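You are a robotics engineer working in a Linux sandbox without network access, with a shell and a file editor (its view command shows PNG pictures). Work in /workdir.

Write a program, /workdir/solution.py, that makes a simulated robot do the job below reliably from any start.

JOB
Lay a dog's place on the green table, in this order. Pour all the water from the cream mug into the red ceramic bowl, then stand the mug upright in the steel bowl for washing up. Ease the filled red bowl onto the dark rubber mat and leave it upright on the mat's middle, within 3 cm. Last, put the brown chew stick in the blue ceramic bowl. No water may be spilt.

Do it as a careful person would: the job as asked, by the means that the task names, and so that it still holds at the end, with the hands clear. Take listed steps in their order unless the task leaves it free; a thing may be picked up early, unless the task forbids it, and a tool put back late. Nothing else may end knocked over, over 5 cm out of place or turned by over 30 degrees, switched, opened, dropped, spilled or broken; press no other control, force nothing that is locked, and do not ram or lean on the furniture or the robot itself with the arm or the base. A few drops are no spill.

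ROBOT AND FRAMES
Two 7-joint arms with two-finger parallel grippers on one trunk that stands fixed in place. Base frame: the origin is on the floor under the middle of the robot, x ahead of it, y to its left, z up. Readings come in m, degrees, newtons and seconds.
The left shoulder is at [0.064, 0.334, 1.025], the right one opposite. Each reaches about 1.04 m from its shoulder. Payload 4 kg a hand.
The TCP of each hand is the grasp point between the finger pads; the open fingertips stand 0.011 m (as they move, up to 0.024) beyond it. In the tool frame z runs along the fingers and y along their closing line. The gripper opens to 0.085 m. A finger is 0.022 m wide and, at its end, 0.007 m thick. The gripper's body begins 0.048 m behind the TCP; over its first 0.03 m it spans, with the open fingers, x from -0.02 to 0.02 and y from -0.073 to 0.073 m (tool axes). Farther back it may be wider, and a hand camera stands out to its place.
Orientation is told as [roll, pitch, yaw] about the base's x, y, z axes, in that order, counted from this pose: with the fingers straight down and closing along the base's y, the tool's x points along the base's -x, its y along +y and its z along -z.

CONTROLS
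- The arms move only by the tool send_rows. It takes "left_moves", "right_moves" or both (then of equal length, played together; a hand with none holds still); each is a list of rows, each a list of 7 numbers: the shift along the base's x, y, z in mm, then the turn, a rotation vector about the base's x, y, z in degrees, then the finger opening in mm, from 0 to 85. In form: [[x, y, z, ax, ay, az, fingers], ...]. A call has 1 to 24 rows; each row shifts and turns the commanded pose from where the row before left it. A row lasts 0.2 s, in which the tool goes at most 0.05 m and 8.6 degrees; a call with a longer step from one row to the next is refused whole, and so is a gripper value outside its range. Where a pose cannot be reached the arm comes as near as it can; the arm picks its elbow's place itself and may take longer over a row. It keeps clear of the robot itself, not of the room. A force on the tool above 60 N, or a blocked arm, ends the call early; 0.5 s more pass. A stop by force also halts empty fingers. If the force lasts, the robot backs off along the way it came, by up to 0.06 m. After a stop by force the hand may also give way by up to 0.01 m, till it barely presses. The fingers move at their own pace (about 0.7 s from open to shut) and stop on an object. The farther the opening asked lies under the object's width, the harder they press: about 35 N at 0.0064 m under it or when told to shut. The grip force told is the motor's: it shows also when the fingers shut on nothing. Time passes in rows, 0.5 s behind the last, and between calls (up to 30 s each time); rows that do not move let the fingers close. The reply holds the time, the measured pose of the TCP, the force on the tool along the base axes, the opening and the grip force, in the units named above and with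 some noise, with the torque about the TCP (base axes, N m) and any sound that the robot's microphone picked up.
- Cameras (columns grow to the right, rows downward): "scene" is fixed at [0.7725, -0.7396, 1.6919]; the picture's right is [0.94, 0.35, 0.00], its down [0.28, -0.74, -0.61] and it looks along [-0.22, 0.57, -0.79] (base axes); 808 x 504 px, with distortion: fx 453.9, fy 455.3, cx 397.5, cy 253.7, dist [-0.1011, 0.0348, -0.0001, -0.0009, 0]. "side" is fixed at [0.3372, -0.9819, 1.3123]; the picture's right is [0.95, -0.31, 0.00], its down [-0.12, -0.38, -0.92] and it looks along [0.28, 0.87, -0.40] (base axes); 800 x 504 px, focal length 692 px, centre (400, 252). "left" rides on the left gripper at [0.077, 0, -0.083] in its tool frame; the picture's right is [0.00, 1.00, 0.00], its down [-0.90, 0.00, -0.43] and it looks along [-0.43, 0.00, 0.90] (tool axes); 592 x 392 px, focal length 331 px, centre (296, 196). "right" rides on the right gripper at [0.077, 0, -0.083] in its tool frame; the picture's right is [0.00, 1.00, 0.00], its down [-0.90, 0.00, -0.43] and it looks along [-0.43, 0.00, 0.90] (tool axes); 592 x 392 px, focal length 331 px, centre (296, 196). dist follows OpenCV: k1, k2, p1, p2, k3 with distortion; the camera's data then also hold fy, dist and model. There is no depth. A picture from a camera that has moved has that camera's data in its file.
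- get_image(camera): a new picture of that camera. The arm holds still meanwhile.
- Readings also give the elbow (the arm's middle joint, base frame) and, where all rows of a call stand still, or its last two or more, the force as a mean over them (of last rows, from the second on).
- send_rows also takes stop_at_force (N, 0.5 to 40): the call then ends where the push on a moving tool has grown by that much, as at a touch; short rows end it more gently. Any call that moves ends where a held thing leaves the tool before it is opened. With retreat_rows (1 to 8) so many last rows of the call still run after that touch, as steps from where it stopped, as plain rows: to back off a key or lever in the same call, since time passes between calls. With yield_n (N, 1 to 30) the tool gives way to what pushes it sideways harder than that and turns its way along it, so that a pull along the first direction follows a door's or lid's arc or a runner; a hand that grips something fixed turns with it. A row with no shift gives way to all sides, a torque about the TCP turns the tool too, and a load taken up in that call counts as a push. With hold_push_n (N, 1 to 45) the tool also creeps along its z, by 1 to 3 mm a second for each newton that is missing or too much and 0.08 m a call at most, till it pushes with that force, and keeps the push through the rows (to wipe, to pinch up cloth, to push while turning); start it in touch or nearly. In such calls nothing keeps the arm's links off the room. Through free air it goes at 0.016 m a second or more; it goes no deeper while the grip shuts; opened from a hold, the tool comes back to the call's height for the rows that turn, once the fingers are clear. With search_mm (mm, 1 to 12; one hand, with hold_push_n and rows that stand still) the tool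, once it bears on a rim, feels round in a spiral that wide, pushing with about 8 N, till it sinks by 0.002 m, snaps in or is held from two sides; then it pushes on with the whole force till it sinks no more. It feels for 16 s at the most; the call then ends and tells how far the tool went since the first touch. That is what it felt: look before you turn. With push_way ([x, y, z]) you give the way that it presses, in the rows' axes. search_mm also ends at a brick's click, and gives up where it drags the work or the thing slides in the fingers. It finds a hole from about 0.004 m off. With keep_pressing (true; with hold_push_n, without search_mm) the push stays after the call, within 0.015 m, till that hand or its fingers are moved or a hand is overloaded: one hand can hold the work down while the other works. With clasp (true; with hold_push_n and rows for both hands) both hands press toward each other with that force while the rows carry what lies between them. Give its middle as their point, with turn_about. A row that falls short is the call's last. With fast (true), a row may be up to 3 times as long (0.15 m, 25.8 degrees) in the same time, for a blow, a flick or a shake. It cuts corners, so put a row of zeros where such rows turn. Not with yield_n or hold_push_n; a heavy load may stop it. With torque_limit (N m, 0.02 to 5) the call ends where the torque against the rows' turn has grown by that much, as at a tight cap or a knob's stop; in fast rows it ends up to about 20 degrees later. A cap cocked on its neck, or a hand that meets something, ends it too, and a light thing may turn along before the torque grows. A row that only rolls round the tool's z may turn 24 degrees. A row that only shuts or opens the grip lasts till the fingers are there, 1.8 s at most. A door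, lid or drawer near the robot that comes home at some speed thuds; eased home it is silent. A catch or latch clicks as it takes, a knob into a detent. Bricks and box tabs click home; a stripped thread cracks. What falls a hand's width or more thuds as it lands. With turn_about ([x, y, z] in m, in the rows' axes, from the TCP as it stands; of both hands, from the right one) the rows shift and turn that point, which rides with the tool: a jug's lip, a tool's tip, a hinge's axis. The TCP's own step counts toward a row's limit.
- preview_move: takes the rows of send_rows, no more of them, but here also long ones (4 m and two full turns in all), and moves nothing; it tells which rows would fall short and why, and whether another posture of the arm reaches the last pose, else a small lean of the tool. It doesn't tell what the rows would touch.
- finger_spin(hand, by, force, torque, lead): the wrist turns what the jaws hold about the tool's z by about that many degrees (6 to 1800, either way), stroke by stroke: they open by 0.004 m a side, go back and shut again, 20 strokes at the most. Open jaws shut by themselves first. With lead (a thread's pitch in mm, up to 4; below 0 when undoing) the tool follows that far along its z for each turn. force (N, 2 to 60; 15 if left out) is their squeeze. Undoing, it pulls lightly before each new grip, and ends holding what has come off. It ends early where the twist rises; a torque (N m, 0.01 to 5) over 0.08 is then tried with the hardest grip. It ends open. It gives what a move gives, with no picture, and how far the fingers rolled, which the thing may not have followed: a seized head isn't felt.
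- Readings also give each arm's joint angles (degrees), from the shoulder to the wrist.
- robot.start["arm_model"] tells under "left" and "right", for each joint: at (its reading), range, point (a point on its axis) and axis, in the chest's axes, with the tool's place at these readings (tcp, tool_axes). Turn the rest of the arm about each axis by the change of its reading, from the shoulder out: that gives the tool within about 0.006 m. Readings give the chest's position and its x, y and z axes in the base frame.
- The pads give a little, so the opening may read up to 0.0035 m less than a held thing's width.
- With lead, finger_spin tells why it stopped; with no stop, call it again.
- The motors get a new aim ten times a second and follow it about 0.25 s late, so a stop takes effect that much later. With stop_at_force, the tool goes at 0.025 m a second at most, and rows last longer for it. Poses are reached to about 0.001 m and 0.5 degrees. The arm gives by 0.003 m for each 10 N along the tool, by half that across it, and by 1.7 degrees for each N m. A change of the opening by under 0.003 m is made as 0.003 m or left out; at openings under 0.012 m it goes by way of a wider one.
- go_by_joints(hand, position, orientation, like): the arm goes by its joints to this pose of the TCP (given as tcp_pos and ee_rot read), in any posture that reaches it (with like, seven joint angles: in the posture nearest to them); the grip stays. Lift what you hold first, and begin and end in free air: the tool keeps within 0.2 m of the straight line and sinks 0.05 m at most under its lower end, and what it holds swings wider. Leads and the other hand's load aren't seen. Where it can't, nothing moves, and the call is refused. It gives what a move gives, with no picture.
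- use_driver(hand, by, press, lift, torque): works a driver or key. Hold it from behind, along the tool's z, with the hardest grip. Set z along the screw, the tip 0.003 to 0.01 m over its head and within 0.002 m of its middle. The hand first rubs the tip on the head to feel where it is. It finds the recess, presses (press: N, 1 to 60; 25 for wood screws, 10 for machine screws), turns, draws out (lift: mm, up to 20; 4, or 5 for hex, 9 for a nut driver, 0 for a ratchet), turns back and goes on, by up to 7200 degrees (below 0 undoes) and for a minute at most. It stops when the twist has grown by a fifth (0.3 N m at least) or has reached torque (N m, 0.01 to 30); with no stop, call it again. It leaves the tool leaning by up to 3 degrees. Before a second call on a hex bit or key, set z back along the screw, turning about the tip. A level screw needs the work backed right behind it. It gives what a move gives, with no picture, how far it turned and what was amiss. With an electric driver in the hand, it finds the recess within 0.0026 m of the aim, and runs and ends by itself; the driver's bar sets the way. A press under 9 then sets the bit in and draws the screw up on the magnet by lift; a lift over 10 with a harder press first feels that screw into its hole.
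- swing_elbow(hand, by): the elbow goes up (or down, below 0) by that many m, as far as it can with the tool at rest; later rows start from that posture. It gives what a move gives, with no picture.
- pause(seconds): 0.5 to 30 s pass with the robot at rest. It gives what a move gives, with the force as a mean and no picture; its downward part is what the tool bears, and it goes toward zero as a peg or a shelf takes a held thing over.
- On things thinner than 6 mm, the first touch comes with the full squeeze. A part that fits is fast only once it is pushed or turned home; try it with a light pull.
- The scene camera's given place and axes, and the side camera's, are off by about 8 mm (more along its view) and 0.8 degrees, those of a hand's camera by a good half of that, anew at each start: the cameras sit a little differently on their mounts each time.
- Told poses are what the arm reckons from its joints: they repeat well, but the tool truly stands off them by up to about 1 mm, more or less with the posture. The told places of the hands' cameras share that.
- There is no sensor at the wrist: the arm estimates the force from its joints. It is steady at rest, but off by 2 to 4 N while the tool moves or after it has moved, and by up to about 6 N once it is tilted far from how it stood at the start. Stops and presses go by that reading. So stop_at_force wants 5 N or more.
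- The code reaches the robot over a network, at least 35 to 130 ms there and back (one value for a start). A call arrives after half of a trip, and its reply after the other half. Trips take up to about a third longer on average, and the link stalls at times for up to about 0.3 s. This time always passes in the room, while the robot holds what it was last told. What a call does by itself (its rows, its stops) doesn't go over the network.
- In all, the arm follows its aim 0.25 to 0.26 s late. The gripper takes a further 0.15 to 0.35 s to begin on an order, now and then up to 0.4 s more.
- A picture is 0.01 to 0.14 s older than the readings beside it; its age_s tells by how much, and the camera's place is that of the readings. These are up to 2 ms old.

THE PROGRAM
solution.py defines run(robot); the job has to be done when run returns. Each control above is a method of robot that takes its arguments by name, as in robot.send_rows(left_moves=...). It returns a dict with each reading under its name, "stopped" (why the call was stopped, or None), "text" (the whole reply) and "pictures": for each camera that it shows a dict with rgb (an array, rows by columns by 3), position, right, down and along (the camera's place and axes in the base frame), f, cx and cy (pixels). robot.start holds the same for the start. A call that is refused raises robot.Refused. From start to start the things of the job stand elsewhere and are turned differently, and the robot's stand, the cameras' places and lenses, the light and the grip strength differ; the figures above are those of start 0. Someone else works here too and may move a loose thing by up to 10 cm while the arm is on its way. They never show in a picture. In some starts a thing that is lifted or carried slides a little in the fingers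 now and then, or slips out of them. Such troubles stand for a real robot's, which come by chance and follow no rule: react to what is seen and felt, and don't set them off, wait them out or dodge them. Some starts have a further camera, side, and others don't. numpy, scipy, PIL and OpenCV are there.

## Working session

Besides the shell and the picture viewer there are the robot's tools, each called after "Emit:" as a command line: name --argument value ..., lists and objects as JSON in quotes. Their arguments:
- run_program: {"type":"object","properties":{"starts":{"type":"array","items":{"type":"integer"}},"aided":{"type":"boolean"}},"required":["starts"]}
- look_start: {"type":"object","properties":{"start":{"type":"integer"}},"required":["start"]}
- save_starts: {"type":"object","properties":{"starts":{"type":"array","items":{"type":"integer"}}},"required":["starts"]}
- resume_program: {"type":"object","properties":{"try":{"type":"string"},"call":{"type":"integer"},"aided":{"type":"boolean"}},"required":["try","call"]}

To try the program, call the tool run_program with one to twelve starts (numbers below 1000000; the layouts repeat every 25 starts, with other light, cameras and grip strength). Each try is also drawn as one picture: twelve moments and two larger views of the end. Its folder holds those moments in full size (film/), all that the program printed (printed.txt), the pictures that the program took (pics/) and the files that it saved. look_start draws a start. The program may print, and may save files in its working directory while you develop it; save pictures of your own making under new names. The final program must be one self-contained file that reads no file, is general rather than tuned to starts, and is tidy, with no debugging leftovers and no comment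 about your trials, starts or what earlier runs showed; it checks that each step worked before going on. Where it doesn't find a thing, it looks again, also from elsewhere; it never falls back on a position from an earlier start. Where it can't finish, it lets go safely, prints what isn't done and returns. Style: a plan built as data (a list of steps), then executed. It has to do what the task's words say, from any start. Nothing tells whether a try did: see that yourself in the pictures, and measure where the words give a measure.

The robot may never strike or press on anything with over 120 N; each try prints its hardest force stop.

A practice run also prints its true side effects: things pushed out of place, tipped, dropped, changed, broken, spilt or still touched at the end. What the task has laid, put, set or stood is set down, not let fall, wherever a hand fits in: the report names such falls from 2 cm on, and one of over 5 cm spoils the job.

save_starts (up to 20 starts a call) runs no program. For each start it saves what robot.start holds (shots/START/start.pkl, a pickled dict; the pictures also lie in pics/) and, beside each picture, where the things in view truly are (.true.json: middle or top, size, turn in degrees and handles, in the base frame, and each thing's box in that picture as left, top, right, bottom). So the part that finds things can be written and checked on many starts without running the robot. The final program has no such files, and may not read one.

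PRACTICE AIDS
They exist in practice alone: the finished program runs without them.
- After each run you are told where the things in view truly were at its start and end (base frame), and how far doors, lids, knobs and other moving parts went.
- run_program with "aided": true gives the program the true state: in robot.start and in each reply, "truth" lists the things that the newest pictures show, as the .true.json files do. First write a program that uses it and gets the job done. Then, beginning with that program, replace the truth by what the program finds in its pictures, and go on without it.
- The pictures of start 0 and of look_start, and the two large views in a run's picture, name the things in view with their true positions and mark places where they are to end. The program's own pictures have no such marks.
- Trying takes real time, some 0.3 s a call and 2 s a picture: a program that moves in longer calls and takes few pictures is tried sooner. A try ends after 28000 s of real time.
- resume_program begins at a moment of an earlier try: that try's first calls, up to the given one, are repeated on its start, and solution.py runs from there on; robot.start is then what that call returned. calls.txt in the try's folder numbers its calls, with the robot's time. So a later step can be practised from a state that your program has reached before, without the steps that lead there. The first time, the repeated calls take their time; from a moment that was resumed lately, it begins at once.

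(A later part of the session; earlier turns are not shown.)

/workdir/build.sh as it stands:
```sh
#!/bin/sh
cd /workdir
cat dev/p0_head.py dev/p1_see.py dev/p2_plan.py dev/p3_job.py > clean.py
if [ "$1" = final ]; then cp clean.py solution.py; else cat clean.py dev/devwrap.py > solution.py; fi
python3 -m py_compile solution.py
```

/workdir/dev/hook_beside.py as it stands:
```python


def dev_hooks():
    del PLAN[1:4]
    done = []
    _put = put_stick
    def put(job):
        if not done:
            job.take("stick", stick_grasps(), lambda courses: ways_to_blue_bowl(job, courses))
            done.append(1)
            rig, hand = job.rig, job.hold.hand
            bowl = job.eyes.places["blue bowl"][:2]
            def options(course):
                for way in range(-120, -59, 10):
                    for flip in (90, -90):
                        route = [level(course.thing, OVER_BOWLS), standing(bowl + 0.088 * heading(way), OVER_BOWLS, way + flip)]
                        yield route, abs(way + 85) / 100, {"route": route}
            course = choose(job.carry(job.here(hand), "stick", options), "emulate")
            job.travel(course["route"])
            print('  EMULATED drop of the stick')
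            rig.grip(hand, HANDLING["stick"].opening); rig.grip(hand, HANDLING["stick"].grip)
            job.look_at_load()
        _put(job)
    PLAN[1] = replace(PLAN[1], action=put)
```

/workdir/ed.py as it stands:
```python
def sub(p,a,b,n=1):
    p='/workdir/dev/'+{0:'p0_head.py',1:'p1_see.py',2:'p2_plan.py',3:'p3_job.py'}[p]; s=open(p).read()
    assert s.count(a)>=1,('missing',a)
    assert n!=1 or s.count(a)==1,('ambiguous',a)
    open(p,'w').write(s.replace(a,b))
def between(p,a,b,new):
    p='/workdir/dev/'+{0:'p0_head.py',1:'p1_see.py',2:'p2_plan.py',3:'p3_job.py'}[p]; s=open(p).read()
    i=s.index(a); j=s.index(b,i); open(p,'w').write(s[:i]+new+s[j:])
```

```bash
cd /workdir && export OMP_NUM_THREADS=1 OPENBLAS_NUM_THREADS=1
timeout 570 python3 rob.py clean.py x "mug red bowl stick" > /tmp/r_new3.txt 2>&1 & timeout 570 python3 fuzz.py clean.py stick 120 > /tmp/f_stick.txt 2>&1; wait; wc -l /tmp/f_stick.txt /tmp/r_new3.txt; grep -ac VIA /tmp/f_stick.txt; grep -a "NONE\|Error" /tmp/f_stick.txt; diff <(cat /tmp/r_new.txt /tmp/r_new2.txt | sort) <(sort /tmp/r_new3.txt) | grep '^[<>]' | sort -k2,3 -s
```

```text
  120 /tmp/f_stick.txt
  145 /tmp/r_new3.txt
  265 total
18
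< 10013 mug left ease 0.89 cost 0.01 roll 0 [0.67, 1.0]
> 10013 mug left ease 0.82 cost 0.01 roll 0 [0.6, 1.0]
< 11014 mug left ease 0.89 cost 0.04 roll 0 [0.67, 1.0]
> 11014 mug left ease 0.81 cost 0.01 roll 0 [0.6, 0.98]
< 12016 mug left ease 0.89 cost 0.11 roll 0 [0.67, 1.0]
> 12016 mug right ease 0.74 cost 0.01 roll 0 [0.59, 0.74]
< 13019 mug left ease 0.89 cost 0.05 roll 0 [0, 1.0]
> 13019 mug left ease 0.82 cost 0.05 roll 0 [0, 1.0]
< 20 mug left ease 0.89 cost 0.01 roll 0 [0.67, 0.77]
> 20 mug left ease 0.82 cost 0.01 roll 0 [0.6, 0.77]
< 2000 mug right ease 0.89 cost 0.15 roll 0 [0.67, 0.99]
> 2000 mug right ease 0.79 cost 0.07 roll 0 [0.6, 0.89]
< 20011 mug left ease 0.83 cost 0.06 roll 0 [0.67, 1.0]
> 20011 mug left ease 0.82 cost 0.06 roll 0 [0.6, 1.0]
< 20101 mug left ease 0.88 cost 0.01 roll 0 [0.67, 1.0]
> 20101 mug left ease 0.82 cost 0.01 roll 0 [0.6, 1.0]
< 20203 mug left ease 0.89 cost 0.08 roll 0 [0.67, 0.83]
> 20203 mug left ease 0.82 cost 0.08 roll 0 [0.6, 0.83]
< 20306 mug left ease 0.89 cost 0.01 roll 0 [0.67, 1.0]
> 20306 mug left ease 0.82 cost 0.01 roll 0 [0.6, 1.0]
< 20409 mug left ease 0.89 cost 0.04 roll 0 [0.67, 1.0]
> 20409 mug left ease 0.82 cost 0.04 roll 0 [0.6, 1.0]
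< 20512 mug left ease 0.71 cost 0.06 roll 0 [0.67, 1.0]
> 20512 mug left ease 0.71 cost 0.06 roll 0 [0.6, 1.0]
< 20615 mug left ease 0.89 cost 0.04 roll 0 [0.67, 1.0]
> 20615 mug left ease 0.82 cost 0.04 roll 0 [0.6, 1.0]
< 20717 mug left ease 0.89 cost 0.04 roll 0 [0.67, 1.0]
> 20717 mug left ease 0.82 cost 0.04 roll 0 [0.6, 1.0]
< 20818 mug left ease 0.87 cost 0.01 roll 0 [0.67, 1.0]
< 20818 mug left ease 0.89 cost 0.01 roll 0 [0.67, 1.0]
> 20818 mug left ease 0.82 cost 0.01 roll 0 [0.6, 1.0]
> 20818 mug left ease 0.82 cost 0.01 roll 0 [0.6, 1.0]
< 20920 mug left ease 0.89 cost 0.01 roll 0 [0.67, 0.83]
< 20920 mug left ease 0.89 cost 0.01 roll 0 [0.67, 0.84]
> 20920 mug left ease 0.82 cost 0.01 roll 0 [0.6, 0.83]
> 20920 mug left ease 0.82 cost 0.01 roll 0 [0.6, 0.84]
< 21 mug left ease 0.89 cost 0.10 roll 0 [0.67, 1.0]
> 21 mug left ease 0.82 cost 0.10 roll 0 [0.6, 1.0]
< 21 stick right ease 0.93 cost 0.07 roll 0 [1.0, 1.0]
> 21 stick right ease 0.90 cost 0.07 roll 0 [1.0, 1.0]
< 21022 mug right ease 0.89 cost 0.04 roll 0 [0.67, 0.84]
< 21022 mug right ease 0.89 cost 0.04 roll 0 [0.67, 0.99]
> 21022 mug right ease 0.82 cost 0.04 roll 0 [0.58, 0.99]
> 21022 mug right ease 0.82 cost 0.04 roll 0 [0.6, 1.0]
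< 21124 mug left ease 0.89 cost 0.01 roll 0 [0.57, 1.0]
> 21124 mug left ease 0.82 cost 0.01 roll 0 [0.57, 1.0]
< 22 mug right ease 0.89 cost 0.04 roll 0 [0.67, 0.88]
> 22 mug right ease 0.82 cost 0.04 roll 0 [0.6, 1.0]
< 23 mug left ease 0.89 cost 0.08 roll 0 [0.67, 1.0]
> 23 mug left ease 0.82 cost 0.08 roll 0 [0.6, 1.0]
< 24 mug left ease 0.89 cost 0.01 roll 0 [0.67, 1.0]
> 24 mug left ease 0.82 cost 0.01 roll 0 [0.6, 1.0]
< 3002 mug left ease 0.81 cost 0.24 roll 0 [0.67, 0.66]
> 3002 mug left ease 0.81 cost 0.24 roll 0 [0.6, 0.66]
< 40020 mug left ease 0.89 cost 0.03 roll 0 [0.67, 1.0]
> 40020 mug left ease 0.81 cost 0.01 roll 0 [0.6, 0.82]
< 4004 mug left ease 0.89 cost 0.03 roll 0 [0.67, 0.64]
> 4004 mug left ease 0.82 cost 0.03 roll 0 [0.6, 0.64]
< 40108 mug left ease 0.89 cost 0.10 roll 0 [0.67, 1.0]
> 40108 mug left ease 0.82 cost 0.10 roll 0 [0.6, 1.0]
< 40210 mug left ease 0.89 cost 0.01 roll 0 [0.67, 1.0]
> 40210 mug left ease 0.82 cost 0.01 roll 0 [0.6, 1.0]
< 40210 stick left ease 0.31 cost 0.30 roll 8 [0.27, 0.46]
> 40210 stick left ease 0.25 cost 0.30 roll 8 [0.27, 0.46]
< 40313 mug left ease 0.89 cost 0.01 roll 0 [0.67, 1.0]
> 40313 mug left ease 0.82 cost 0.01 roll 0 [0.6, 1.0]
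< 40414 mug left ease 0.89 cost 0.04 roll 0 [0.67, 0.97]
> 40414 mug left ease 0.82 cost 0.04 roll 0 [0.6, 0.97]
< 40519 mug left ease 0.89 cost 0.05 roll 0 [0, 1.0]
> 40519 mug left ease 0.82 cost 0.05 roll 0 [0, 1.0]
< 40621 mug left ease 0.89 cost 0.10 roll 0 [0.67, 1.0]
> 40621 mug left ease 0.82 cost 0.10 roll 0 [0.6, 1.0]
< 40621 stick right ease 0.94 cost 0.09 roll 0 [1.0, 1.0]
> 40621 stick right ease 0.90 cost 0.07 roll 0 [1.0, 1.0]
< 40700 mug right ease 0.89 cost 0.01 roll 0 [0, 1.0]
< 40700 mug right ease 0.89 cost 0.07 roll 0 [0.67, 1.0]
> 40700 mug right ease 0.82 cost 0.01 roll 0 [0, 1.0]
> 40700 mug right ease 0.82 cost 0.07 roll 0 [0.6, 1.0]
< 40802 mug left ease 0.78 cost 0.17 roll 0 [0.67, 0.67]
> 40802 mug left ease 0.78 cost 0.17 roll 0 [0.6, 0.67]
< 40906 mug left ease 0.89 cost 0.01 roll 0 [0.67, 1.0]
> 40906 mug left ease 0.82 cost 0.01 roll 0 [0.6, 1.0]
< 41011 mug left ease 0.82 cost 0.06 roll 0 [0.67, 1.0]
> 41011 mug left ease 0.82 cost 0.06 roll 0 [0.6, 1.0]
< 41122 mug right ease 0.89 cost 0.04 roll 0 [0.67, 0.87]
> 41122 mug right ease 0.82 cost 0.04 roll 0 [0.6, 1.0]
< 5005 mug left ease 0.88 cost 0.06 roll 0 [0.67, 1.0]
> 5005 mug left ease 0.82 cost 0.06 roll 0 [0.6, 1.0]
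< 6007 mug left ease 0.89 cost 0.11 roll 0 [0.67, 1.0]
> 6007 mug left ease 0.82 cost 0.10 roll 0 [0.6, 1.0]
< 7008 mug left ease 0.89 cost 0.16 roll 0 [0.53, 1.0]
> 7008 mug left ease 0.81 cost 0.10 roll 0 [0.6, 0.51]
< 8010 mug left ease 0.89 cost 0.01 roll 0 [0.67, 1.0]
> 8010 mug left ease 0.82 cost 0.01 roll 0 [0.6, 1.0]
< 8010 stick left ease 0.30 cost 0.30 roll 8 [0.36, 0.46]
> 8010 stick right ease 0.51 cost 0.53 roll 16 [0.5, 0.51]
< 9011 mug left ease 0.89 cost 0.01 roll 0 [0.67, 1.0]
> 9011 mug left ease 0.82 cost 0.01 roll 0 [0.6, 1.0]
```

```bash
cd /workdir && python3 - <<'EOF'
from ed import sub
sub(2,'''            outside = (away - outer + flare * np.maximum(top - z, 0)) / np.hypot(1, flare)
            sides.append((np.maximum(outside, inner - away), z - top))
''','''            under_rim = (away - outer + flare * (top - z)) / np.hypot(1, flare)
            sides.append((np.max([away - outer, under_rim, inner - away], axis=0), z - top))
''')
EOF
./build.sh final; export OMP_NUM_THREADS=1 OPENBLAS_NUM_THREADS=1
timeout 570 python3 rob.py clean.py x "mug red bowl stick" > /tmp/r_new3.txt 2>&1 & timeout 570 python3 fuzz.py clean.py stick 120 > /tmp/f_stick.txt 2>&1; wait; wc -l /tmp/f_stick.txt /tmp/r_new3.txt; grep -ac VIA /tmp/f_stick.txt; grep -a "NONE\|Error" /tmp/f_stick.txt; diff <(cat /tmp/r_new.txt /tmp/r_new2.txt | sort) <(sort /tmp/r_new3.txt) | grep '^[<>]' | sort -k2,3 -s | head -30
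```

```text
  120 /tmp/f_stick.txt
  145 /tmp/r_new3.txt
  265 total
18
```

```bash
cd /workdir && export OMP_NUM_THREADS=1 OPENBLAS_NUM_THREADS=1
timeout 570 python3 fuzz.py clean.py mug 120 > /tmp/f_mug.txt 2>&1 & timeout 570 python3 fuzz.py clean.py "red bowl" 100 > /tmp/f_bowl.txt 2>&1; wait; for f in mug bowl; do echo $f $(wc -l < /tmp/f_$f.txt); grep -a "NONE\|Error\|VIA" /tmp/f_$f.txt; done; ./build.sh; cat dev/hook_beside.py >> solution.py; python3 -m py_compile solution.py
```

```text
mug 120
bowl 100
```

```bash
cd /workdir && grep -c "EMULATED" solution.py; grep -c "under_rim" clean.py solution.py; awk 'length>120' clean.py; wc -l clean.py; ls runs | tail -8; cp clean.py old/v7b.py
```

```text
1
clean.py:2
solution.py:2
1643 clean.py
048_start81123
050_start80818
051_start90000
051_start90006
051_start90010
051_start90013
051_start90019
051_start90020
```

Emit:
run_program --starts '[90000,90013,90019,90110]'

```text
start 90000: the program ran to its end; ended at 291 s after 127 calls; force stops 0; side effects: none; picture: runs/052_start90000/film.png
truly, at the start (base frame, m): mug middle [0.488, -0.396, 0.847], turned -39.0 degrees; dog bowl middle [0.67, -0.305, 0.822], turned 180.0 degrees; dog bowl middle [0.78, -0.055, 0.824], turned 180.0 degrees; counter mat middle [0.56, -0.075, 0.801], turned -90.0 degrees; chew stick middle [0.912, -0.417, 0.807], turned -149.0 degrees; dog bowl middle [0.891, -0.257, 0.822], turned 70.0 degrees; coat mask pail handle middle [0.629, 0.12, 0.937], turned to 42.3 degrees (shut -100.0, open 100.0); coat mask pail middle [0.615, 0.155, 0.856], turned -158.0 degrees; bath front flap middle [0.378, -0.591, 0.801], turned to -0.0 degrees (shut 0.0, open 88.0)
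truly, at the end (base frame, m): mug middle [0.488, -0.396, 0.847], turned -39.0 degrees; dog bowl middle [0.67, -0.305, 0.822], turned 180.0 degrees; dog bowl middle [0.78, -0.055, 0.824], turned 180.0 degrees; counter mat middle [0.56, -0.075, 0.801], turned -90.0 degrees; chew stick middle [0.89, -0.256, 0.824], turned -166.0 degrees; dog bowl middle [0.891, -0.257, 0.822], turned 70.0 degrees; bath front flap middle [0.378, -0.591, 0.801], turned to -0.0 degrees (shut 0.0, open 88.0)
truly, parts that move: coat mask pail handle turns from -100 (shut) to 100 (open) degrees: 42.3 at the start, 42.3 to 42.3 on the way, 42.3 at the end; bath front flap turns from 0 (shut) to 88 (open) degrees: -0 at the start, -0 to -0 on the way, -0 at the end; coat balm pail handle turns from -100 (shut) to 100 (open) degrees: 100 at the start, 100 to 100 on the way, 100 at the end
[0] look  [14] put t [15]   refused go_by_joints: it found no way there; nothing moved
[34]   EMULATED drop of the stick
[36]   setback: the stick has slipped out of the fingers
[36] look  [53] put t [74]   setback: the stick had to be moved into the open first
[74] look  [89] put t [104]   slide stick 3.0 mm 0.3 deg
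[112] look  [127] the d real 309 s, cpu 20 s, 300 MB

start 90013: the program ran to its end; ended at 371 s after 150 calls; force stops 0; side effects: none; picture: runs/052_start90013/film.png
truly, at the start (base frame, m): mug middle [0.423, -0.12, 0.847], turned 176.0 degrees; dog bowl middle [0.578, -0.16, 0.822], turned 180.0 degrees; dog bowl middle [0.703, 0.083, 0.824], turned 74.0 degrees; counter mat middle [0.468, 0.07, 0.801], turned -90.0 degrees; chew stick middle [0.786, -0.283, 0.807], turned 71.0 degrees; dog bowl middle [0.743, -0.107, 0.822], turned -1.0 degrees; coat mask pail handle middle [0.537, 0.265, 0.937], turned to 42.3 degrees (shut -100.0, open 100.0)
truly, at the end (base frame, m): mug middle [0.423, -0.12, 0.847], turned 176.0 degrees; dog bowl middle [0.578, -0.16, 0.822], turned 180.0 degrees; dog bowl middle [0.703, 0.083, 0.824], turned 74.0 degrees; counter mat middle [0.468, 0.07, 0.801], turned -90.0 degrees; chew stick middle [0.743, -0.106, 0.824], turned 10.0 degrees; dog bowl middle [0.743, -0.107, 0.822], turned -1.0 degrees; bath front flap middle [0.378, -0.641, 0.801], turned to -0.0 degrees (shut 0.0, open 88.0); coat mask pail handle middle [0.537, 0.265, 0.937], turned to 42.3 degrees (shut -100.0, open 100.0)
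truly, parts that move: coat mask pail handle turns from -100 (shut) to 100 (open) degrees: 42.3 at the start, 42.3 to 42.3 on the way, 42.3 at the end; bath front flap turns from 0 (shut) to 88 (open) degrees: -0 at the start, -0 to -0 on the way, -0 at the end; coat balm pail handle turns from -100 (shut) to 100 (open) degrees: 100 at the start, 100 to 100 on the way, 100 at the end
[0] look  [14] put t [23]   setback: the stick has been moved
[23] look  [38] put t [57]   EMULATED drop of the stick
[59]   setback: the stick has slipped out of the fingers
[59] look  [76] put t [97]   setback: the stick had to be moved into the open first
[97] look  [112] put t [135] look  [150] the d real 378 s, cpu 26 s, 290 MB

start 90019: the program ran to its end; ended at 204 s after 90 calls; force stops 0; side effects: none; picture: runs/052_start90019/film.png
truly, at the start (base frame, m): mug middle [0.456, -0.165, 0.847], turned -47.0 degrees; dog bowl middle [0.62, -0.046, 0.822], turned 180.0 degrees; dog bowl middle [0.73, 0.204, 0.824], turned 180.0 degrees; counter mat middle [0.51, 0.184, 0.801], turned -90.0 degrees; chew stick middle [0.88, -0.094, 0.807], turned -21.0 degrees; dog bowl middle [0.8, 0.034, 0.822], turned 180.0 degrees; coat mask pail handle middle [0.579, 0.379, 0.937], turned to 42.3 degrees (shut -100.0, open 100.0); coat mask pail middle [0.565, 0.414, 0.856], turned -158.0 degrees
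truly, at the end (base frame, m): mug middle [0.456, -0.165, 0.847], turned -47.0 degrees; dog bowl middle [0.62, -0.046, 0.822], turned 180.0 degrees; dog bowl middle [0.73, 0.204, 0.824], turned 180.0 degrees; counter mat middle [0.51, 0.184, 0.801], turned -90.0 degrees; chew stick middle [0.802, 0.036, 0.824], turned -24.0 degrees; dog bowl middle [0.802, 0.034, 0.822], turned 180.0 degrees; coat mask pail handle middle [0.579, 0.379, 0.937], turned to 42.3 degrees (shut -100.0, open 100.0); bath front flap middle [0.328, -0.591, 0.801], turned to -0.0 degrees (shut 0.0, open 88.0)
truly, parts that move: coat mask pail handle turns from -100 (shut) to 100 (open) degrees: 42.3 at the start, 42.3 to 42.3 on the way, 42.3 at the end; bath front flap turns from 0 (shut) to 88 (open) degrees: -0 at the start, -0 to -0 on the way, -0 at the end; coat balm pail handle turns from -100 (shut) to 100 (open) degrees: 100 at the start, 100 to 100 on the way, 100 at the end
[0] look  [14] put t [33]   EMULATED drop of the stick
[35]   setback: the stick has slipped out of the fingers
[35] look  [52] put t [67]   slide stick 5.8 mm 6.9 deg
[75] look  [90] the d real 224 s, cpu 16 s, 300 MB

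start 90110: the program ran to its end; ended at 287 s after 126 calls; force stops 0; side effects: none; picture: runs/052_start90110/film.png
truly, at the start (base frame, m): mug middle [0.459, -0.113, 0.847], turned -177.0 degrees; dog bowl middle [0.636, -0.037, 0.822], turned 169.0 degrees; dog bowl middle [0.73, 0.203, 0.824], turned 180.0 degrees; counter mat middle [0.51, 0.183, 0.801], turned -90.0 degrees; chew stick middle [0.83, -0.135, 0.807], turned 112.0 degrees; dog bowl middle [0.862, 0.022, 0.822], turned 91.0 degrees; coat mask pail handle middle [0.579, 0.378, 0.937], turned to 42.3 degrees (shut -100.0, open 100.0)
truly, at the end (base frame, m): mug middle [0.459, -0.113, 0.847], turned -177.0 degrees; dog bowl middle [0.636, -0.037, 0.822], turned 169.0 degrees; dog bowl middle [0.73, 0.203, 0.824], turned 180.0 degrees; counter mat middle [0.51, 0.183, 0.801], turned -90.0 degrees; chew stick middle [0.862, 0.022, 0.824], turned 170.0 degrees; dog bowl middle [0.861, 0.022, 0.822], turned 91.0 degrees; coat mask pail handle middle [0.579, 0.378, 0.937], turned to 42.3 degrees (shut -100.0, open 100.0); bath front flap middle [0.328, -0.591, 0.801], turned to -0.0 degrees (shut 0.0, open 88.0)
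truly, parts that move: coat mask pail handle turns from -100 (shut) to 100 (open) degrees: 42.3 at the start, 42.3 to 42.3 on the way, 42.3 at the end; bath front flap turns from 0 (shut) to 88 (open) degrees: -0 at the start, -0 to -0 on the way, -0 at the end; coat balm pail handle turns from -100 (shut) to 100 (open) degrees: 100 at the start, 100 to 100 on the way, 100 at the end
[0] look  [14] put t [33]   EMULATED drop of the stick
[35]   setback: the stick has slipped out of the fingers
[35] look  [52] put t [73]   setback: the stick had to be moved into the open first
[73] look  [88] put t [111] look  [126] the d real 316 s, cpu 22 s, 291 MB
```

```bash
cd /workdir && ./build.sh final && grep -c "EMULATED\|pickle\|dev_hooks" solution.py; python3 -m pyflakes solution.py 2>/dev/null; diff old/final_v6.py solution.py | grep '^>' | cut -c3-; cp solution.py old/final_v7.py
```

```text
0
    """The green top's near right and far left corners, or None. Things that stand in a row may cut the green apart."""
    _, labels = cv2.connectedComponents(cv2.dilate(mask, np.ones((21, 21), np.uint8)))
    areas = np.bincount(labels.ravel(), mask.ravel()) * cell ** 2
    if areas.max() < 0.05:
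    top = mask * (labels == areas.argmax())
    def shows_elsewhere(self, name, view):
        """Whether the view plainly shows a thing some way off its place."""
        place = self.places[name]
        return any(seen.share >= 0.45 and distance(seen.place[:2], place[:2]) > 0.015
                   for seen in self.sight(name, [view], place, 0.13))

    """What an arm has to keep clear of. Tubes stand upright: (x, y, inner radius, outer radius, top, flare)."""
        for tube_x, tube_y, inner, outer, top, flare in self.tubes:
            under_rim = (away - outer + flare * (top - z)) / np.hypot(1, flare)
            sides.append((np.max([away - outer, under_rim, inner - away], axis=0), z - top))
                    at_height(np.concatenate([ring(0.034, z, 12) for z in (0.005, 0.028, 0.089)]), 0.005)),
                         at_height(np.r_[ring(0.070, 0.040, 24), ring(0.060, 0.028, 24), ring(0.047, 0.005, 16)],
                                   0.005)),
    def watch_approach(self, hand, name, planned):
        """Tell whether a camera shows the thing before the hand; no bowl may have been moved into the way."""
        view = self.look(hand)
        for bowl in ("red bowl", "blue bowl"):
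            if bowl != name and self.eyes.shows_elsewhere(bowl, view):
                raise Moved(f"the {bowl} has been moved")
        return self.watch(name, planned, view)

            pose, vessel = self.eyes.pose(name), VESSELS.get(name)
            flare = (vessel.radius - vessel.foot_radius) / vessel.height if vessel else 0.0
                parts = [(0.0, vessel.radius - 0.018, vessel.radius)]
            tubes += [(*(pose @ [x, 0, 0, 1])[:2], inner, outer, pose[2, 3] + SHAPES[name].height, flare)
    def lifted(self, hand, name, pose):
        """The pose of a thing once it is just clear of its place, and drawn away from what it stands against."""
        balls = np.concatenate([HANDLING[name].balls + (0, 0, rise, 0) for rise in (0.0, 0.02)])
        poses = np.array([shift(*step) @ pose for radius in (0.0, 0.008, 0.016, 0.028)
                          for step in ring(radius, JUST_CLEAR, 12)])
        gaps = self.room(hand, name).clearance(carry_points(poses, balls[:, :3]), balls[:, 3]).min(axis=1)
        return poses[np.minimum(gaps, 0.006).argmax()]

        """Rehearse each (grasp, cost) of a thing in each posture, up to its lifting. What was tried costs more."""
        room, balls = self.room(hand, name), hand_balls(HANDLING[name].opening)

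        def fits(tool):
            return (distance((tool @ WRIST)[:3], arm.shoulder) < FULL_REACH
                    and room.clearance(carry_points(tool, balls[:, :3]), balls[:, 3]).min() > 0)

                  for grasp, cost in grasps if fits(thing @ grasp)]
        courses = list(entered.values())
        for goal in (thing, self.lifted(hand, name, thing)):
            courses = extend(courses, room, balls, lambda course: [([goal @ course.grasp], 0.0, {})])
        return best(courses, 40)
    def ways_to_free_spot(self, courses, name):
        """Rehearse setting the thing down on bare table nearby."""
        def options(course):
            start = course.thing
            spots = grid(start[:2, 3] - 0.24, start[:2, 3] + 0.25, 0.03).reshape(-1, 2)
            gaps = self.room(course.arm.hand, name).free_floor(spots) - HANDLE_REACH
            for (spot, gap), height in product(zip(spots[gaps > 0], gaps[gaps > 0]), (JUST_CLEAR, OVER_BOWLS)):
                route = [level(start, height), standing(spot, height, yaw_of(start))]
                length = distance(spot, start[:2, 3]) + abs(TABLE_Z + height - start[2, 3])
                yield route, 3 * length + 8 * max(0.04 - gap, 0), {"route": route}

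        return self.leave(self.carry(best(courses, 6), name, options), name, 0.0)

            *spot, z = self.held_pose()[:3, 3]
            free = self.room(self.hold.hand).free_floor(np.array(spot)) > HANDLE_REACH + 0.005
            self.put_down(at_once=free or z < TABLE_Z + JUST_CLEAR + 0.005)
        """Take a thing, unless it is held, with the hand, grasp and posture that suit onward(courses) best.

        If none suits, the thing is moved into the open, to be taken anew from there.
        """
        ways = [self.ways_to_take(hand, name, grasps) for hand in HANDS]
        if courses := [course for of_hand in ways for course in onward(of_hand)]:
            return self.pick_up(name, courses)
        self.pick_up(name, [course for of_hand in ways for course in self.ways_to_free_spot(of_hand, name)])
        self.put_down(at_once=False)
        raise Setback(f"the {name} had to be moved into the open first")

    def pick_up(self, name, courses):
        """Grip and lift a thing by the best of the courses whose posture the arm can get into."""
            self.watch_approach(hand, name, planned)
                if not self.watch_approach(hand, name, planned) and not self.eyes.lift(name, planned[:2, 3]):
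        self.bring([self.lifted(hand, name, self.held_pose())], speed=0.015)
    def put_down(self, at_once):
        """Set the held thing down where it can be taken anew: at once, or else at a free spot if one is reached."""
        hold = self.hold
            for course in [] if at_once else best(self.ways_to_free_spot(self.here(hold.hand), hold.name), 1):
                self.travel(course["route"])
    grasps, costs_along = [], {0.0: 0.0, -0.02: 0.06, -0.045: 0.8}
    for way, along, lean, roll in product((0, 180), costs_along, (0, 15, 30, 42, 54), range(-32, 33, 8)):
        grasps.append((grasp @ shift(z=-back), abs(roll) / 40 + 0.4 * shallow + lean / 400 + costs_along[along]))
```

Emit:
run_program --starts '[100018,100101,100202,100305,100408,100511,100613,100715,100816,100919,101022,101124]'

```text
start 100018: the program ran to its end; ended at 360 s after 191 calls; force stops 0; side effects: none; picture: runs/053_start100018/film.png
truly, at the start (base frame, m): mug middle [0.384, -0.18, 0.847], turned 180.0 degrees; dog bowl middle [0.544, -0.246, 0.822], turned -94.0 degrees; dog bowl middle [0.682, 0.09, 0.824], turned 180.0 degrees; counter mat middle [0.462, 0.07, 0.801], turned -90.0 degrees; chew stick middle [0.659, -0.066, 0.807], turned -90.0 degrees; dog bowl middle [0.787, -0.112, 0.822], turned -108.0 degrees; coat mask pail handle middle [0.531, 0.265, 0.937], turned to 42.3 degrees (shut -100.0, open 100.0); coat mask pail middle [0.517, 0.3, 0.856], turned -158.0 degrees; folding grooming table middle [0.6, 0.09, 0.4], turned 180.0 degrees
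truly, at the end (base frame, m): mug middle [0.669, 0.089, 0.851], turned 177.0 degrees; dog bowl middle [0.462, 0.071, 0.824], turned -96.0 degrees; dog bowl middle [0.682, 0.09, 0.824], turned 180.0 degrees; counter mat middle [0.462, 0.07, 0.801], turned -90.0 degrees; chew stick middle [0.787, -0.112, 0.824], turned -119.0 degrees; dog bowl middle [0.787, -0.112, 0.822], turned -108.0 degrees; bath front flap middle [0.328, -0.641, 0.801], turned to -0.0 degrees (shut 0.0, open 88.0); coat mask pail handle middle [0.531, 0.265, 0.937], turned to 42.3 degrees (shut -100.0, open 100.0)
truly, parts that move: coat mask pail handle turns from -100 (shut) to 100 (open) degrees: 42.3 at the start, 42.3 to 42.3 on the way, 42.3 at the end; bath front flap turns from 0 (shut) to 88 (open) degrees: -0 at the start, -0 to -0 on the way, -0 at the end; coat balm pail handle turns from -100 (shut) to 100 (open) degrees: 100 at the start, 100 to 100 on the way, 100 at the end
look over the table with the hands clear
pour the water into the red bowl
stand the mug in the steel bowl
look over the table with the hands clear
ease the red bowl onto the mat
look over the table with the hands clear
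put the stick in the blue bowl
look over the table with the hands clear
the dog's place is laid

start 100101: the program ran to its end; ended at 426 s after 207 calls; force stops 0; side effects: none; picture: runs/053_start100101/film.png
truly, at the start (base frame, m): mug middle [0.406, -0.036, 0.847], turned -85.0 degrees; dog bowl middle [0.589, -0.088, 0.822], turned -56.0 degrees; dog bowl middle [0.705, 0.19, 0.824], turned 180.0 degrees; counter mat middle [0.485, 0.17, 0.801], turned -90.0 degrees; chew stick middle [0.832, -0.172, 0.807], turned 65.0 degrees; dog bowl middle [0.822, -0.014, 0.822], turned 96.0 degrees; coat mask pail handle middle [0.554, 0.365, 0.937], turned to 42.3 degrees (shut -100.0, open 100.0); coat mask pail middle [0.54, 0.4, 0.856], turned -158.0 degrees; folding grooming table middle [0.623, 0.19, 0.4], turned 180.0 degrees
truly, at the end (base frame, m): mug middle [0.717, 0.184, 0.851], turned -24.0 degrees; dog bowl middle [0.487, 0.169, 0.824], turned -52.0 degrees; dog bowl middle [0.705, 0.19, 0.824], turned 180.0 degrees; counter mat middle [0.485, 0.17, 0.801], turned -90.0 degrees; chew stick middle [0.825, -0.011, 0.825], turned 146.0 degrees; dog bowl middle [0.822, -0.014, 0.822], turned 96.0 degrees; coat mask pail handle middle [0.554, 0.365, 0.937], turned to 42.3 degrees (shut -100.0, open 100.0); bath front flap middle [0.378, -0.541, 0.801], turned to -0.0 degrees (shut 0.0, open 88.0)
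truly, parts that move: coat mask pail handle turns from -100 (shut) to 100 (open) degrees: 42.3 at the start, 42.3 to 42.3 on the way, 42.3 at the end; bath front flap turns from 0 (shut) to 88 (open) degrees: -0 at the start, -0 to -0 on the way, -0 at the end; coat balm pail handle turns from -100 (shut) to 100 (open) degrees: 100 at the start, 100 to 100 on the way, 100 at the end
look over the table with the hands clear
pour the water into the red bowl
stand the mug in the steel bowl
look over the table with the hands clear
ease the red bowl onto the mat
look over the table with the hands clear
put the stick in the blue bowl
  setback: the stick has been moved
look over the table with the hands clear
put the stick in the blue bowl
look over the table with the hands clear
the dog's place is laid

start 100202: the program ran to its end; ended at 439 s after 219 calls; force stops 0; side effects: none; picture: runs/053_start100202/film.png
truly, at the start (base frame, m): mug middle [0.349, -0.208, 0.847], turned -180.0 degrees; dog bowl middle [0.535, -0.174, 0.822], turned 81.0 degrees; dog bowl middle [0.64, 0.14, 0.824], turned -180.0 degrees; counter mat middle [0.403, 0.086, 0.801], turned -95.0 degrees; chew stick middle [0.799, -0.218, 0.807], turned 37.0 degrees; dog bowl middle [0.71, -0.03, 0.822], turned -180.0 degrees; coat mask pail handle middle [0.489, 0.315, 0.937], turned to 42.3 degrees (shut -100.0, open 100.0); coat mask pail middle [0.475, 0.35, 0.856], turned -158.0 degrees
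truly, at the end (base frame, m): mug middle [0.632, 0.131, 0.851], turned -125.0 degrees; dog bowl middle [0.399, 0.084, 0.824], turned 82.0 degrees; dog bowl middle [0.64, 0.14, 0.824], turned 180.0 degrees; counter mat middle [0.403, 0.086, 0.801], turned -95.0 degrees; chew stick middle [0.708, -0.028, 0.825], turned 37.0 degrees; dog bowl middle [0.71, -0.03, 0.822], turned -180.0 degrees; coat mask pail handle middle [0.489, 0.315, 0.937], turned to 42.3 degrees (shut -100.0, open 100.0); shampoo bottle middle [0.09, -0.675, 0.876], turned -180.0 degrees; bath front flap middle [0.428, -0.591, 0.801], turned to -0.0 degrees (shut 0.0, open 88.0)
truly, parts that move: coat mask pail handle turns from -100 (shut) to 100 (open) degrees: 42.3 at the start, 42.3 to 42.3 on the way, 42.3 at the end; bath front flap turns from 0 (shut) to 88 (open) degrees: -0 at the start, -0 to -0 on the way, -0 at the end; coat balm pail handle turns from -100 (shut) to 100 (open) degrees: 100 at the start, 100 to 100 on the way, 100 at the end
look over the table with the hands clear
pour the water into the red bowl
stand the mug in the steel bowl
look over the table with the hands clear
ease the red bowl onto the mat
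  setback: the mat has been moved, perhaps by the red bowl
look over the table with the hands clear
ease the red bowl onto the mat
look over the table with the hands clear
put the stick in the blue bowl
look over the table with the hands clear
the dog's place is laid

start 100305: the program ran to its end; ended at 403 s after 207 calls; force stops 0; side effects: none; picture: runs/053_start100305/film.png
truly, at the start (base frame, m): mug middle [0.432, -0.045, 0.847], turned -115.0 degrees; dog bowl middle [0.62, 0.034, 0.822], turned 180.0 degrees; dog bowl middle [0.73, 0.284, 0.824], turned 180.0 degrees; counter mat middle [0.51, 0.264, 0.801], turned -90.0 degrees; chew stick middle [0.788, -0.035, 0.807], turned 54.0 degrees; dog bowl middle [0.8, 0.114, 0.822], turned 180.0 degrees
truly, at the end (base frame, m): mug middle [0.732, 0.27, 0.851], turned -89.0 degrees; dog bowl middle [0.51, 0.263, 0.824], turned -175.0 degrees; dog bowl middle [0.73, 0.284, 0.824], turned 180.0 degrees; counter mat middle [0.51, 0.264, 0.801], turned -90.0 degrees; chew stick middle [0.799, 0.115, 0.825], turned 39.0 degrees; dog bowl middle [0.8, 0.114, 0.822], turned 180.0 degrees; coat mask pail handle middle [0.579, 0.459, 0.937], turned to 42.3 degrees (shut -100.0, open 100.0); bath front flap middle [0.328, -0.591, 0.801], turned to -0.0 degrees (shut 0.0, open 88.0)
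truly, parts that move: coat mask pail handle turns from -100 (shut) to 100 (open) degrees: 42.3 at the start, 42.3 to 42.3 on the way, 42.3 at the end; bath front flap turns from 0 (shut) to 88 (open) degrees: -0 at the start, -0 to -0 on the way, -0 at the end; coat balm pail handle turns from -100 (shut) to 100 (open) degrees: 100 at the start, 100 to 100 on the way, 100 at the end
look over the table with the hands clear
pour the water into the red bowl
stand the mug in the steel bowl
look over the table with the hands clear
ease the red bowl onto the mat
  setback: the red bowl is sliding out of the fingers
look over the table with the hands clear
ease the red bowl onto the mat
look over the table with the hands clear
put the stick in the blue bowl
look over the table with the hands clear
the dog's place is laid

start 100408: the program ran to its end; ended at 327 s after 176 calls; force stops 0; side effects: none; picture: runs/053_start100408/film.png
truly, at the start (base frame, m): mug middle [0.381, -0.231, 0.847], turned -135.0 degrees; dog bowl middle [0.542, -0.11, 0.822], turned 180.0 degrees; dog bowl middle [0.652, 0.14, 0.824], turned 180.0 degrees; counter mat middle [0.432, 0.12, 0.801], turned -90.0 degrees; chew stick middle [0.684, -0.217, 0.807], turned 126.0 degrees; dog bowl middle [0.773, -0.028, 0.822], turned 90.0 degrees; coat mask pail handle middle [0.501, 0.315, 0.937], turned to 42.3 degrees (shut -100.0, open 100.0); coat mask pail middle [0.487, 0.35, 0.856], turned -158.0 degrees
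truly, at the end (base frame, m): mug middle [0.657, 0.128, 0.851], turned -61.0 degrees; dog bowl middle [0.432, 0.121, 0.824], turned -175.0 degrees; dog bowl middle [0.652, 0.14, 0.824], turned 180.0 degrees; counter mat middle [0.432, 0.12, 0.801], turned -90.0 degrees; chew stick middle [0.771, -0.03, 0.825], turned 156.0 degrees; dog bowl middle [0.772, -0.028, 0.822], turned 90.0 degrees; coat mask pail handle middle [0.501, 0.315, 0.937], turned to 42.3 degrees (shut -100.0, open 100.0); bath front flap middle [0.378, -0.591, 0.801], turned to -0.0 degrees (shut 0.0, open 88.0)
truly, parts that move: coat mask pail handle turns from -100 (shut) to 100 (open) degrees: 42.3 at the start, 42.3 to 42.3 on the way, 42.3 at the end; bath front flap turns from 0 (shut) to 88 (open) degrees: -0 at the start, -0 to -0 on the way, -0 at the end; coat balm pail handle turns from -100 (shut) to 100 (open) degrees: 100 at the start, 100 to 100 on the way, 100 at the end
look over the table with the hands clear
pour the water into the red bowl
stand the mug in the steel bowl
look over the table with the hands clear
ease the red bowl onto the mat
look over the table with the hands clear
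put the stick in the blue bowl
look over the table with the hands clear
the dog's place is laid

start 100511: the program ran to its end; ended at 403 s after 202 calls; force stops 0; side effects: none; picture: runs/053_start100511/film.png
truly, at the start (base frame, m): mug middle [0.426, -0.039, 0.847], turned 0.0 degrees; dog bowl middle [0.597, -0.163, 0.822], turned -84.0 degrees; dog bowl middle [0.73, 0.16, 0.824], turned 180.0 degrees; counter mat middle [0.51, 0.14, 0.801], turned -90.0 degrees; chew stick middle [0.752, -0.194, 0.807], turned -115.0 degrees; dog bowl middle [0.779, -0.018, 0.822], turned -174.0 degrees; coat mask pail handle middle [0.579, 0.335, 0.937], turned to 42.3 degrees (shut -100.0, open 100.0)
truly, at the end (base frame, m): mug middle [0.744, 0.159, 0.851], turned 0.0 degrees; dog bowl middle [0.512, 0.141, 0.824], turned -86.0 degrees; dog bowl middle [0.73, 0.16, 0.824], turned 180.0 degrees; counter mat middle [0.51, 0.14, 0.801], turned -90.0 degrees; chew stick middle [0.778, -0.018, 0.824], turned -112.0 degrees; dog bowl middle [0.779, -0.018, 0.822], turned -174.0 degrees; bath front flap middle [0.328, -0.641, 0.801], turned to -0.0 degrees (shut 0.0, open 88.0); coat mask pail handle middle [0.579, 0.335, 0.937], turned to 42.3 degrees (shut -100.0, open 100.0)
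truly, parts that move: coat mask pail handle turns from -100 (shut) to 100 (open) degrees: 42.3 at the start, 42.3 to 42.3 on the way, 42.3 at the end; bath front flap turns from 0 (shut) to 88 (open) degrees: -0 at the start, -0 to -0 on the way, -0 at the end; coat balm pail handle turns from -100 (shut) to 100 (open) degrees: 100 at the start, 100 to 100 on the way, 100 at the end
look over the table with the hands clear
pour the water into the red bowl
stand the mug in the steel bowl
look over the table with the hands clear
ease the red bowl onto the mat
look over the table with the hands clear
put the stick in the blue bowl
  setback: the stick has been moved
look over the table with the hands clear
put the stick in the blue bowl
look over the table with the hands clear
the dog's place is laid

start 100613: the program ran to its end; ended at 498 s after 235 calls; force stops 0; side effects: none; picture: runs/053_start100613/film.png
truly, at the start (base frame, m): mug middle [0.423, -0.12, 0.847], turned 176.0 degrees; dog bowl middle [0.578, -0.16, 0.822], turned 180.0 degrees; dog bowl middle [0.703, 0.083, 0.824], turned 74.0 degrees; counter mat middle [0.468, 0.07, 0.801], turned -90.0 degrees; chew stick middle [0.786, -0.283, 0.807], turned 71.0 degrees; dog bowl middle [0.743, -0.107, 0.822], turned -1.0 degrees; coat mask pail handle middle [0.537, 0.265, 0.937], turned to 42.3 degrees (shut -100.0, open 100.0); coat mask pail middle [0.523, 0.3, 0.856], turned -158.0 degrees; folding grooming table middle [0.606, 0.09, 0.4], turned 180.0 degrees
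truly, at the end (base frame, m): mug middle [0.692, 0.08, 0.851], turned -178.0 degrees; dog bowl middle [0.47, 0.07, 0.824], turned -174.0 degrees; dog bowl middle [0.703, 0.083, 0.824], turned 74.0 degrees; counter mat middle [0.468, 0.07, 0.801], turned -90.0 degrees; chew stick middle [0.744, -0.106, 0.824], turned 103.0 degrees; dog bowl middle [0.743, -0.106, 0.822], turned -1.0 degrees; bath front flap middle [0.378, -0.641, 0.801], turned to -0.0 degrees (shut 0.0, open 88.0); coat mask pail handle middle [0.537, 0.265, 0.937], turned to 42.3 degrees (shut -100.0, open 100.0)
truly, parts that move: coat mask pail handle turns from -100 (shut) to 100 (open) degrees: 42.3 at the start, 42.3 to 42.3 on the way, 42.3 at the end; bath front flap turns from 0 (shut) to 88 (open) degrees: -0 at the start, -0 to -0 on the way, -0 at the end; coat balm pail handle turns from -100 (shut) to 100 (open) degrees: 100 at the start, 100 to 100 on the way, 100 at the end
look over the table with the hands clear
pour the water into the red bowl
  setback: stopped in row 6 (left hand): the held thing left the tool; the commanded pose is now the measured one
look over the table with the hands clear
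pour the water into the red bowl
stand the mug in the steel bowl
look over the table with the hands clear
ease the red bowl onto the mat
  setback: the red bowl is sliding out of the fingers
look over the table with the hands clear
ease the red bowl onto the mat
look over the table with the hands clear
put the stick in the blue bowl
look over the table with the hands clear
the dog's place is laid

start 100715: the program ran to its end; ended at 335 s after 176 calls; force stops 0; side effects: none; picture: runs/053_start100715/film.png
truly, at the start (base frame, m): mug middle [0.46, -0.317, 0.847], turned -101.0 degrees; dog bowl middle [0.62, -0.191, 0.822], turned -180.0 degrees; dog bowl middle [0.73, 0.059, 0.824], turned -180.0 degrees; counter mat middle [0.51, 0.039, 0.801], turned -90.0 degrees; chew stick middle [0.768, -0.315, 0.807], turned -112.0 degrees; dog bowl middle [0.8, -0.111, 0.822], turned -180.0 degrees; coat mask pail handle middle [0.579, 0.234, 0.937], turned to 42.3 degrees (shut -100.0, open 100.0); bath front flap middle [0.328, -0.641, 0.801], turned to -0.0 degrees (shut 0.0, open 88.0); coat mask pail middle [0.565, 0.269, 0.856], turned -158.0 degrees
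truly, at the end (base frame, m): mug middle [0.745, 0.053, 0.851], turned -17.0 degrees; dog bowl middle [0.511, 0.042, 0.824], turned -175.0 degrees; dog bowl middle [0.73, 0.059, 0.824], turned -180.0 degrees; counter mat middle [0.51, 0.039, 0.801], turned -90.0 degrees; chew stick middle [0.801, -0.11, 0.825], turned -127.0 degrees; dog bowl middle [0.8, -0.111, 0.822], turned 180.0 degrees; bath front flap middle [0.328, -0.641, 0.801], turned to -0.0 degrees (shut 0.0, open 88.0)
truly, parts that move: coat mask pail handle turns from -100 (shut) to 100 (open) degrees: 42.3 at the start, 42.3 to 42.3 on the way, 42.3 at the end; bath front flap turns from 0 (shut) to 88 (open) degrees: -0 at the start, -0 to -0 on the way, -0 at the end; coat balm pail handle turns from -100 (shut) to 100 (open) degrees: 100 at the start, 100 to 100 on the way, 100 at the end
look over the table with the hands clear
pour the water into the red bowl
stand the mug in the steel bowl
look over the table with the hands clear
ease the red bowl onto the mat
look over the table with the hands clear
put the stick in the blue bowl
look over the table with the hands clear
the dog's place is laid

start 100816: the program ran to its end; ended at 349 s after 178 calls; force stops 0; side effects: none; picture: runs/053_start100816/film.png
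truly, at the start (base frame, m): mug middle [0.441, -0.126, 0.847], turned -106.0 degrees; dog bowl middle [0.596, -0.06, 0.822], turned 180.0 degrees; dog bowl middle [0.706, 0.19, 0.824], turned 180.0 degrees; counter mat middle [0.486, 0.17, 0.801], turned -90.0 degrees; chew stick middle [0.765, -0.185, 0.807], turned 92.0 degrees; dog bowl middle [0.798, -0.006, 0.822], turned -80.0 degrees; coat mask pail handle middle [0.555, 0.365, 0.937], turned to 42.3 degrees (shut -100.0, open 100.0); coat mask pail middle [0.541, 0.4, 0.856], turned -158.0 degrees; folding grooming table middle [0.624, 0.19, 0.4], turned 180.0 degrees
truly, at the end (base frame, m): mug middle [0.702, 0.176, 0.851], turned -111.0 degrees; dog bowl middle [0.488, 0.169, 0.824], turned -176.0 degrees; dog bowl middle [0.706, 0.19, 0.824], turned 180.0 degrees; counter mat middle [0.486, 0.17, 0.801], turned -90.0 degrees; chew stick middle [0.797, -0.006, 0.824], turned 151.0 degrees; dog bowl middle [0.798, -0.006, 0.822], turned -80.0 degrees; shampoo bottle middle [0.14, -0.625, 0.876], turned 180.0 degrees; coat mask pail handle middle [0.555, 0.365, 0.937], turned to 42.3 degrees (shut -100.0, open 100.0); bath salts box middle [0.1, -0.715, 0.873], turned 180.0 degrees
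truly, parts that move: coat mask pail handle turns from -100 (shut) to 100 (open) degrees: 42.3 at the start, 42.3 to 42.3 on the way, 42.3 at the end; coat balm pail handle turns from -100 (shut) to 100 (open) degrees: 100 at the start, 100 to 100 on the way, 100 at the end; bath front flap turns from 0 (shut) to 88 (open) degrees: -0 at the start, -0 to -0 on the way, -0 at the end
look over the table with the hands clear
pour the water into the red bowl
stand the mug in the steel bowl
look over the table with the hands clear
ease the red bowl onto the mat
look over the table with the hands clear
put the stick in the blue bowl
look over the table with the hands clear
the dog's place is laid

start 100919: the program ran to its end; ended at 350 s after 178 calls; force stops 0; side effects: none; picture: runs/053_start100919/film.png
truly, at the start (base frame, m): mug middle [0.456, -0.165, 0.847], turned -47.0 degrees; dog bowl middle [0.62, -0.046, 0.822], turned 180.0 degrees; dog bowl middle [0.73, 0.204, 0.824], turned 180.0 degrees; counter mat middle [0.51, 0.184, 0.801], turned -90.0 degrees; chew stick middle [0.88, -0.094, 0.807], turned -21.0 degrees; dog bowl middle [0.8, 0.034, 0.822], turned 180.0 degrees; coat mask pail handle middle [0.579, 0.379, 0.937], turned to 42.3 degrees (shut -100.0, open 100.0)
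truly, at the end (base frame, m): mug middle [0.737, 0.192, 0.851], turned -62.0 degrees; dog bowl middle [0.512, 0.183, 0.824], turned -179.0 degrees; dog bowl middle [0.73, 0.204, 0.824], turned 180.0 degrees; counter mat middle [0.51, 0.184, 0.801], turned -90.0 degrees; chew stick middle [0.8, 0.035, 0.825], turned -21.0 degrees; dog bowl middle [0.8, 0.034, 0.822], turned -180.0 degrees; coat mask pail handle middle [0.579, 0.379, 0.937], turned to 42.3 degrees (shut -100.0, open 100.0); bath front flap middle [0.328, -0.591, 0.801], turned to -0.0 degrees (shut 0.0, open 88.0)
truly, parts that move: coat mask pail handle turns from -100 (shut) to 100 (open) degrees: 42.3 at the start, 42.3 to 42.3 on the way, 42.3 at the end; bath front flap turns from 0 (shut) to 88 (open) degrees: -0 at the start, -0 to -0 on the way, -0 at the end; coat balm pail handle turns from -100 (shut) to 100 (open) degrees: 100 at the start, 100 to 100 on the way, 100 at the end
look over the table with the hands clear
pour the water into the red bowl
stand the mug in the steel bowl
look over the table with the hands clear
ease the red bowl onto the mat
look over the table with the hands clear
put the stick in the blue bowl
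look over the table with the hands clear
the dog's place is laid

start 101022: the program ran to its end; ended at 335 s after 186 calls; force stops 0; side effects: none; picture: runs/053_start101022/film.png
truly, at the start (base frame, m): mug middle [0.424, -0.306, 0.847], turned -81.0 degrees; dog bowl middle [0.63, -0.308, 0.822], turned 175.0 degrees; dog bowl middle [0.73, -0.012, 0.824], turned 180.0 degrees; counter mat middle [0.51, -0.032, 0.801], turned -90.0 degrees; chew stick middle [0.81, -0.358, 0.807], turned -52.0 degrees; dog bowl middle [0.8, -0.182, 0.822], turned 180.0 degrees; coat mask pail handle middle [0.579, 0.163, 0.937], turned to 42.3 degrees (shut -100.0, open 100.0); coat mask pail middle [0.565, 0.198, 0.856], turned -158.0 degrees
truly, at the end (base frame, m): mug middle [0.728, -0.026, 0.851], turned -101.0 degrees; dog bowl middle [0.514, -0.033, 0.824], turned 172.0 degrees; dog bowl middle [0.73, -0.012, 0.824], turned 180.0 degrees; counter mat middle [0.51, -0.032, 0.801], turned -90.0 degrees; chew stick middle [0.8, -0.182, 0.825], turned -22.0 degrees; dog bowl middle [0.8, -0.182, 0.822], turned 180.0 degrees; bath front flap middle [0.328, -0.591, 0.801], turned to -0.0 degrees (shut 0.0, open 88.0)
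truly, parts that move: coat mask pail handle turns from -100 (shut) to 100 (open) degrees: 42.3 at the start, 42.3 to 42.3 on the way, 42.3 at the end; bath front flap turns from 0 (shut) to 88 (open) degrees: -0 at the start, -0 to -0 on the way, -0 at the end; coat balm pail handle turns from -100 (shut) to 100 (open) degrees: 100 at the start, 100 to 100 on the way, 100 at the end
look over the table with the hands clear
pour the water into the red bowl
stand the mug in the steel bowl
look over the table with the hands clear
ease the red bowl onto the mat
look over the table with the hands clear
put the stick in the blue bowl
look over the table with the hands clear
the dog's place is laid

start 101124: the program ran to its end; ended at 345 s after 172 calls; force stops 0; side effects: none; picture: runs/053_start101124/film.png
truly, at the start (base frame, m): mug middle [0.432, -0.127, 0.847], turned 167.0 degrees; dog bowl middle [0.62, -0.167, 0.822], turned 180.0 degrees; dog bowl middle [0.773, 0.086, 0.824], turned -92.0 degrees; counter mat middle [0.512, 0.045, 0.801], turned -175.0 degrees; chew stick middle [0.837, -0.288, 0.807], turned 151.0 degrees; dog bowl middle [0.844, -0.11, 0.822], turned -14.0 degrees; coat mask pail handle middle [0.579, 0.258, 0.937], turned to 42.3 degrees (shut -100.0, open 100.0); coat mask pail middle [0.565, 0.293, 0.856], turned -158.0 degrees; folding grooming table middle [0.648, 0.083, 0.4], turned 180.0 degrees
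truly, at the end (base frame, m): mug middle [0.761, 0.088, 0.851], turned 168.0 degrees; dog bowl middle [0.513, 0.047, 0.824], turned -175.0 degrees; dog bowl middle [0.773, 0.086, 0.824], turned -92.0 degrees; counter mat middle [0.512, 0.045, 0.801], turned -175.0 degrees; chew stick middle [0.844, -0.11, 0.824], turned 151.0 degrees; dog bowl middle [0.844, -0.11, 0.822], turned -14.0 degrees; bath front flap middle [0.328, -0.591, 0.801], turned to -0.0 degrees (shut 0.0, open 88.0)
truly, parts that move: coat mask pail handle turns from -100 (shut) to 100 (open) degrees: 42.3 at the start, 42.3 to 42.3 on the way, 42.3 at the end; bath front flap turns from 0 (shut) to 88 (open) degrees: -0 at the start, -0 to -0 on the way, -0 at the end; coat balm pail handle turns from -100 (shut) to 100 (open) degrees: 100 at the start, 100 to 100 on the way, 100 at the end
look over the table with the hands clear
pour the water into the red bowl
stand the mug in the steel bowl
look over the table with the hands clear
ease the red bowl onto the mat
look over the table with the hands clear
put the stick in the blue bowl
look over the table with the hands clear
the dog's place is laid
```

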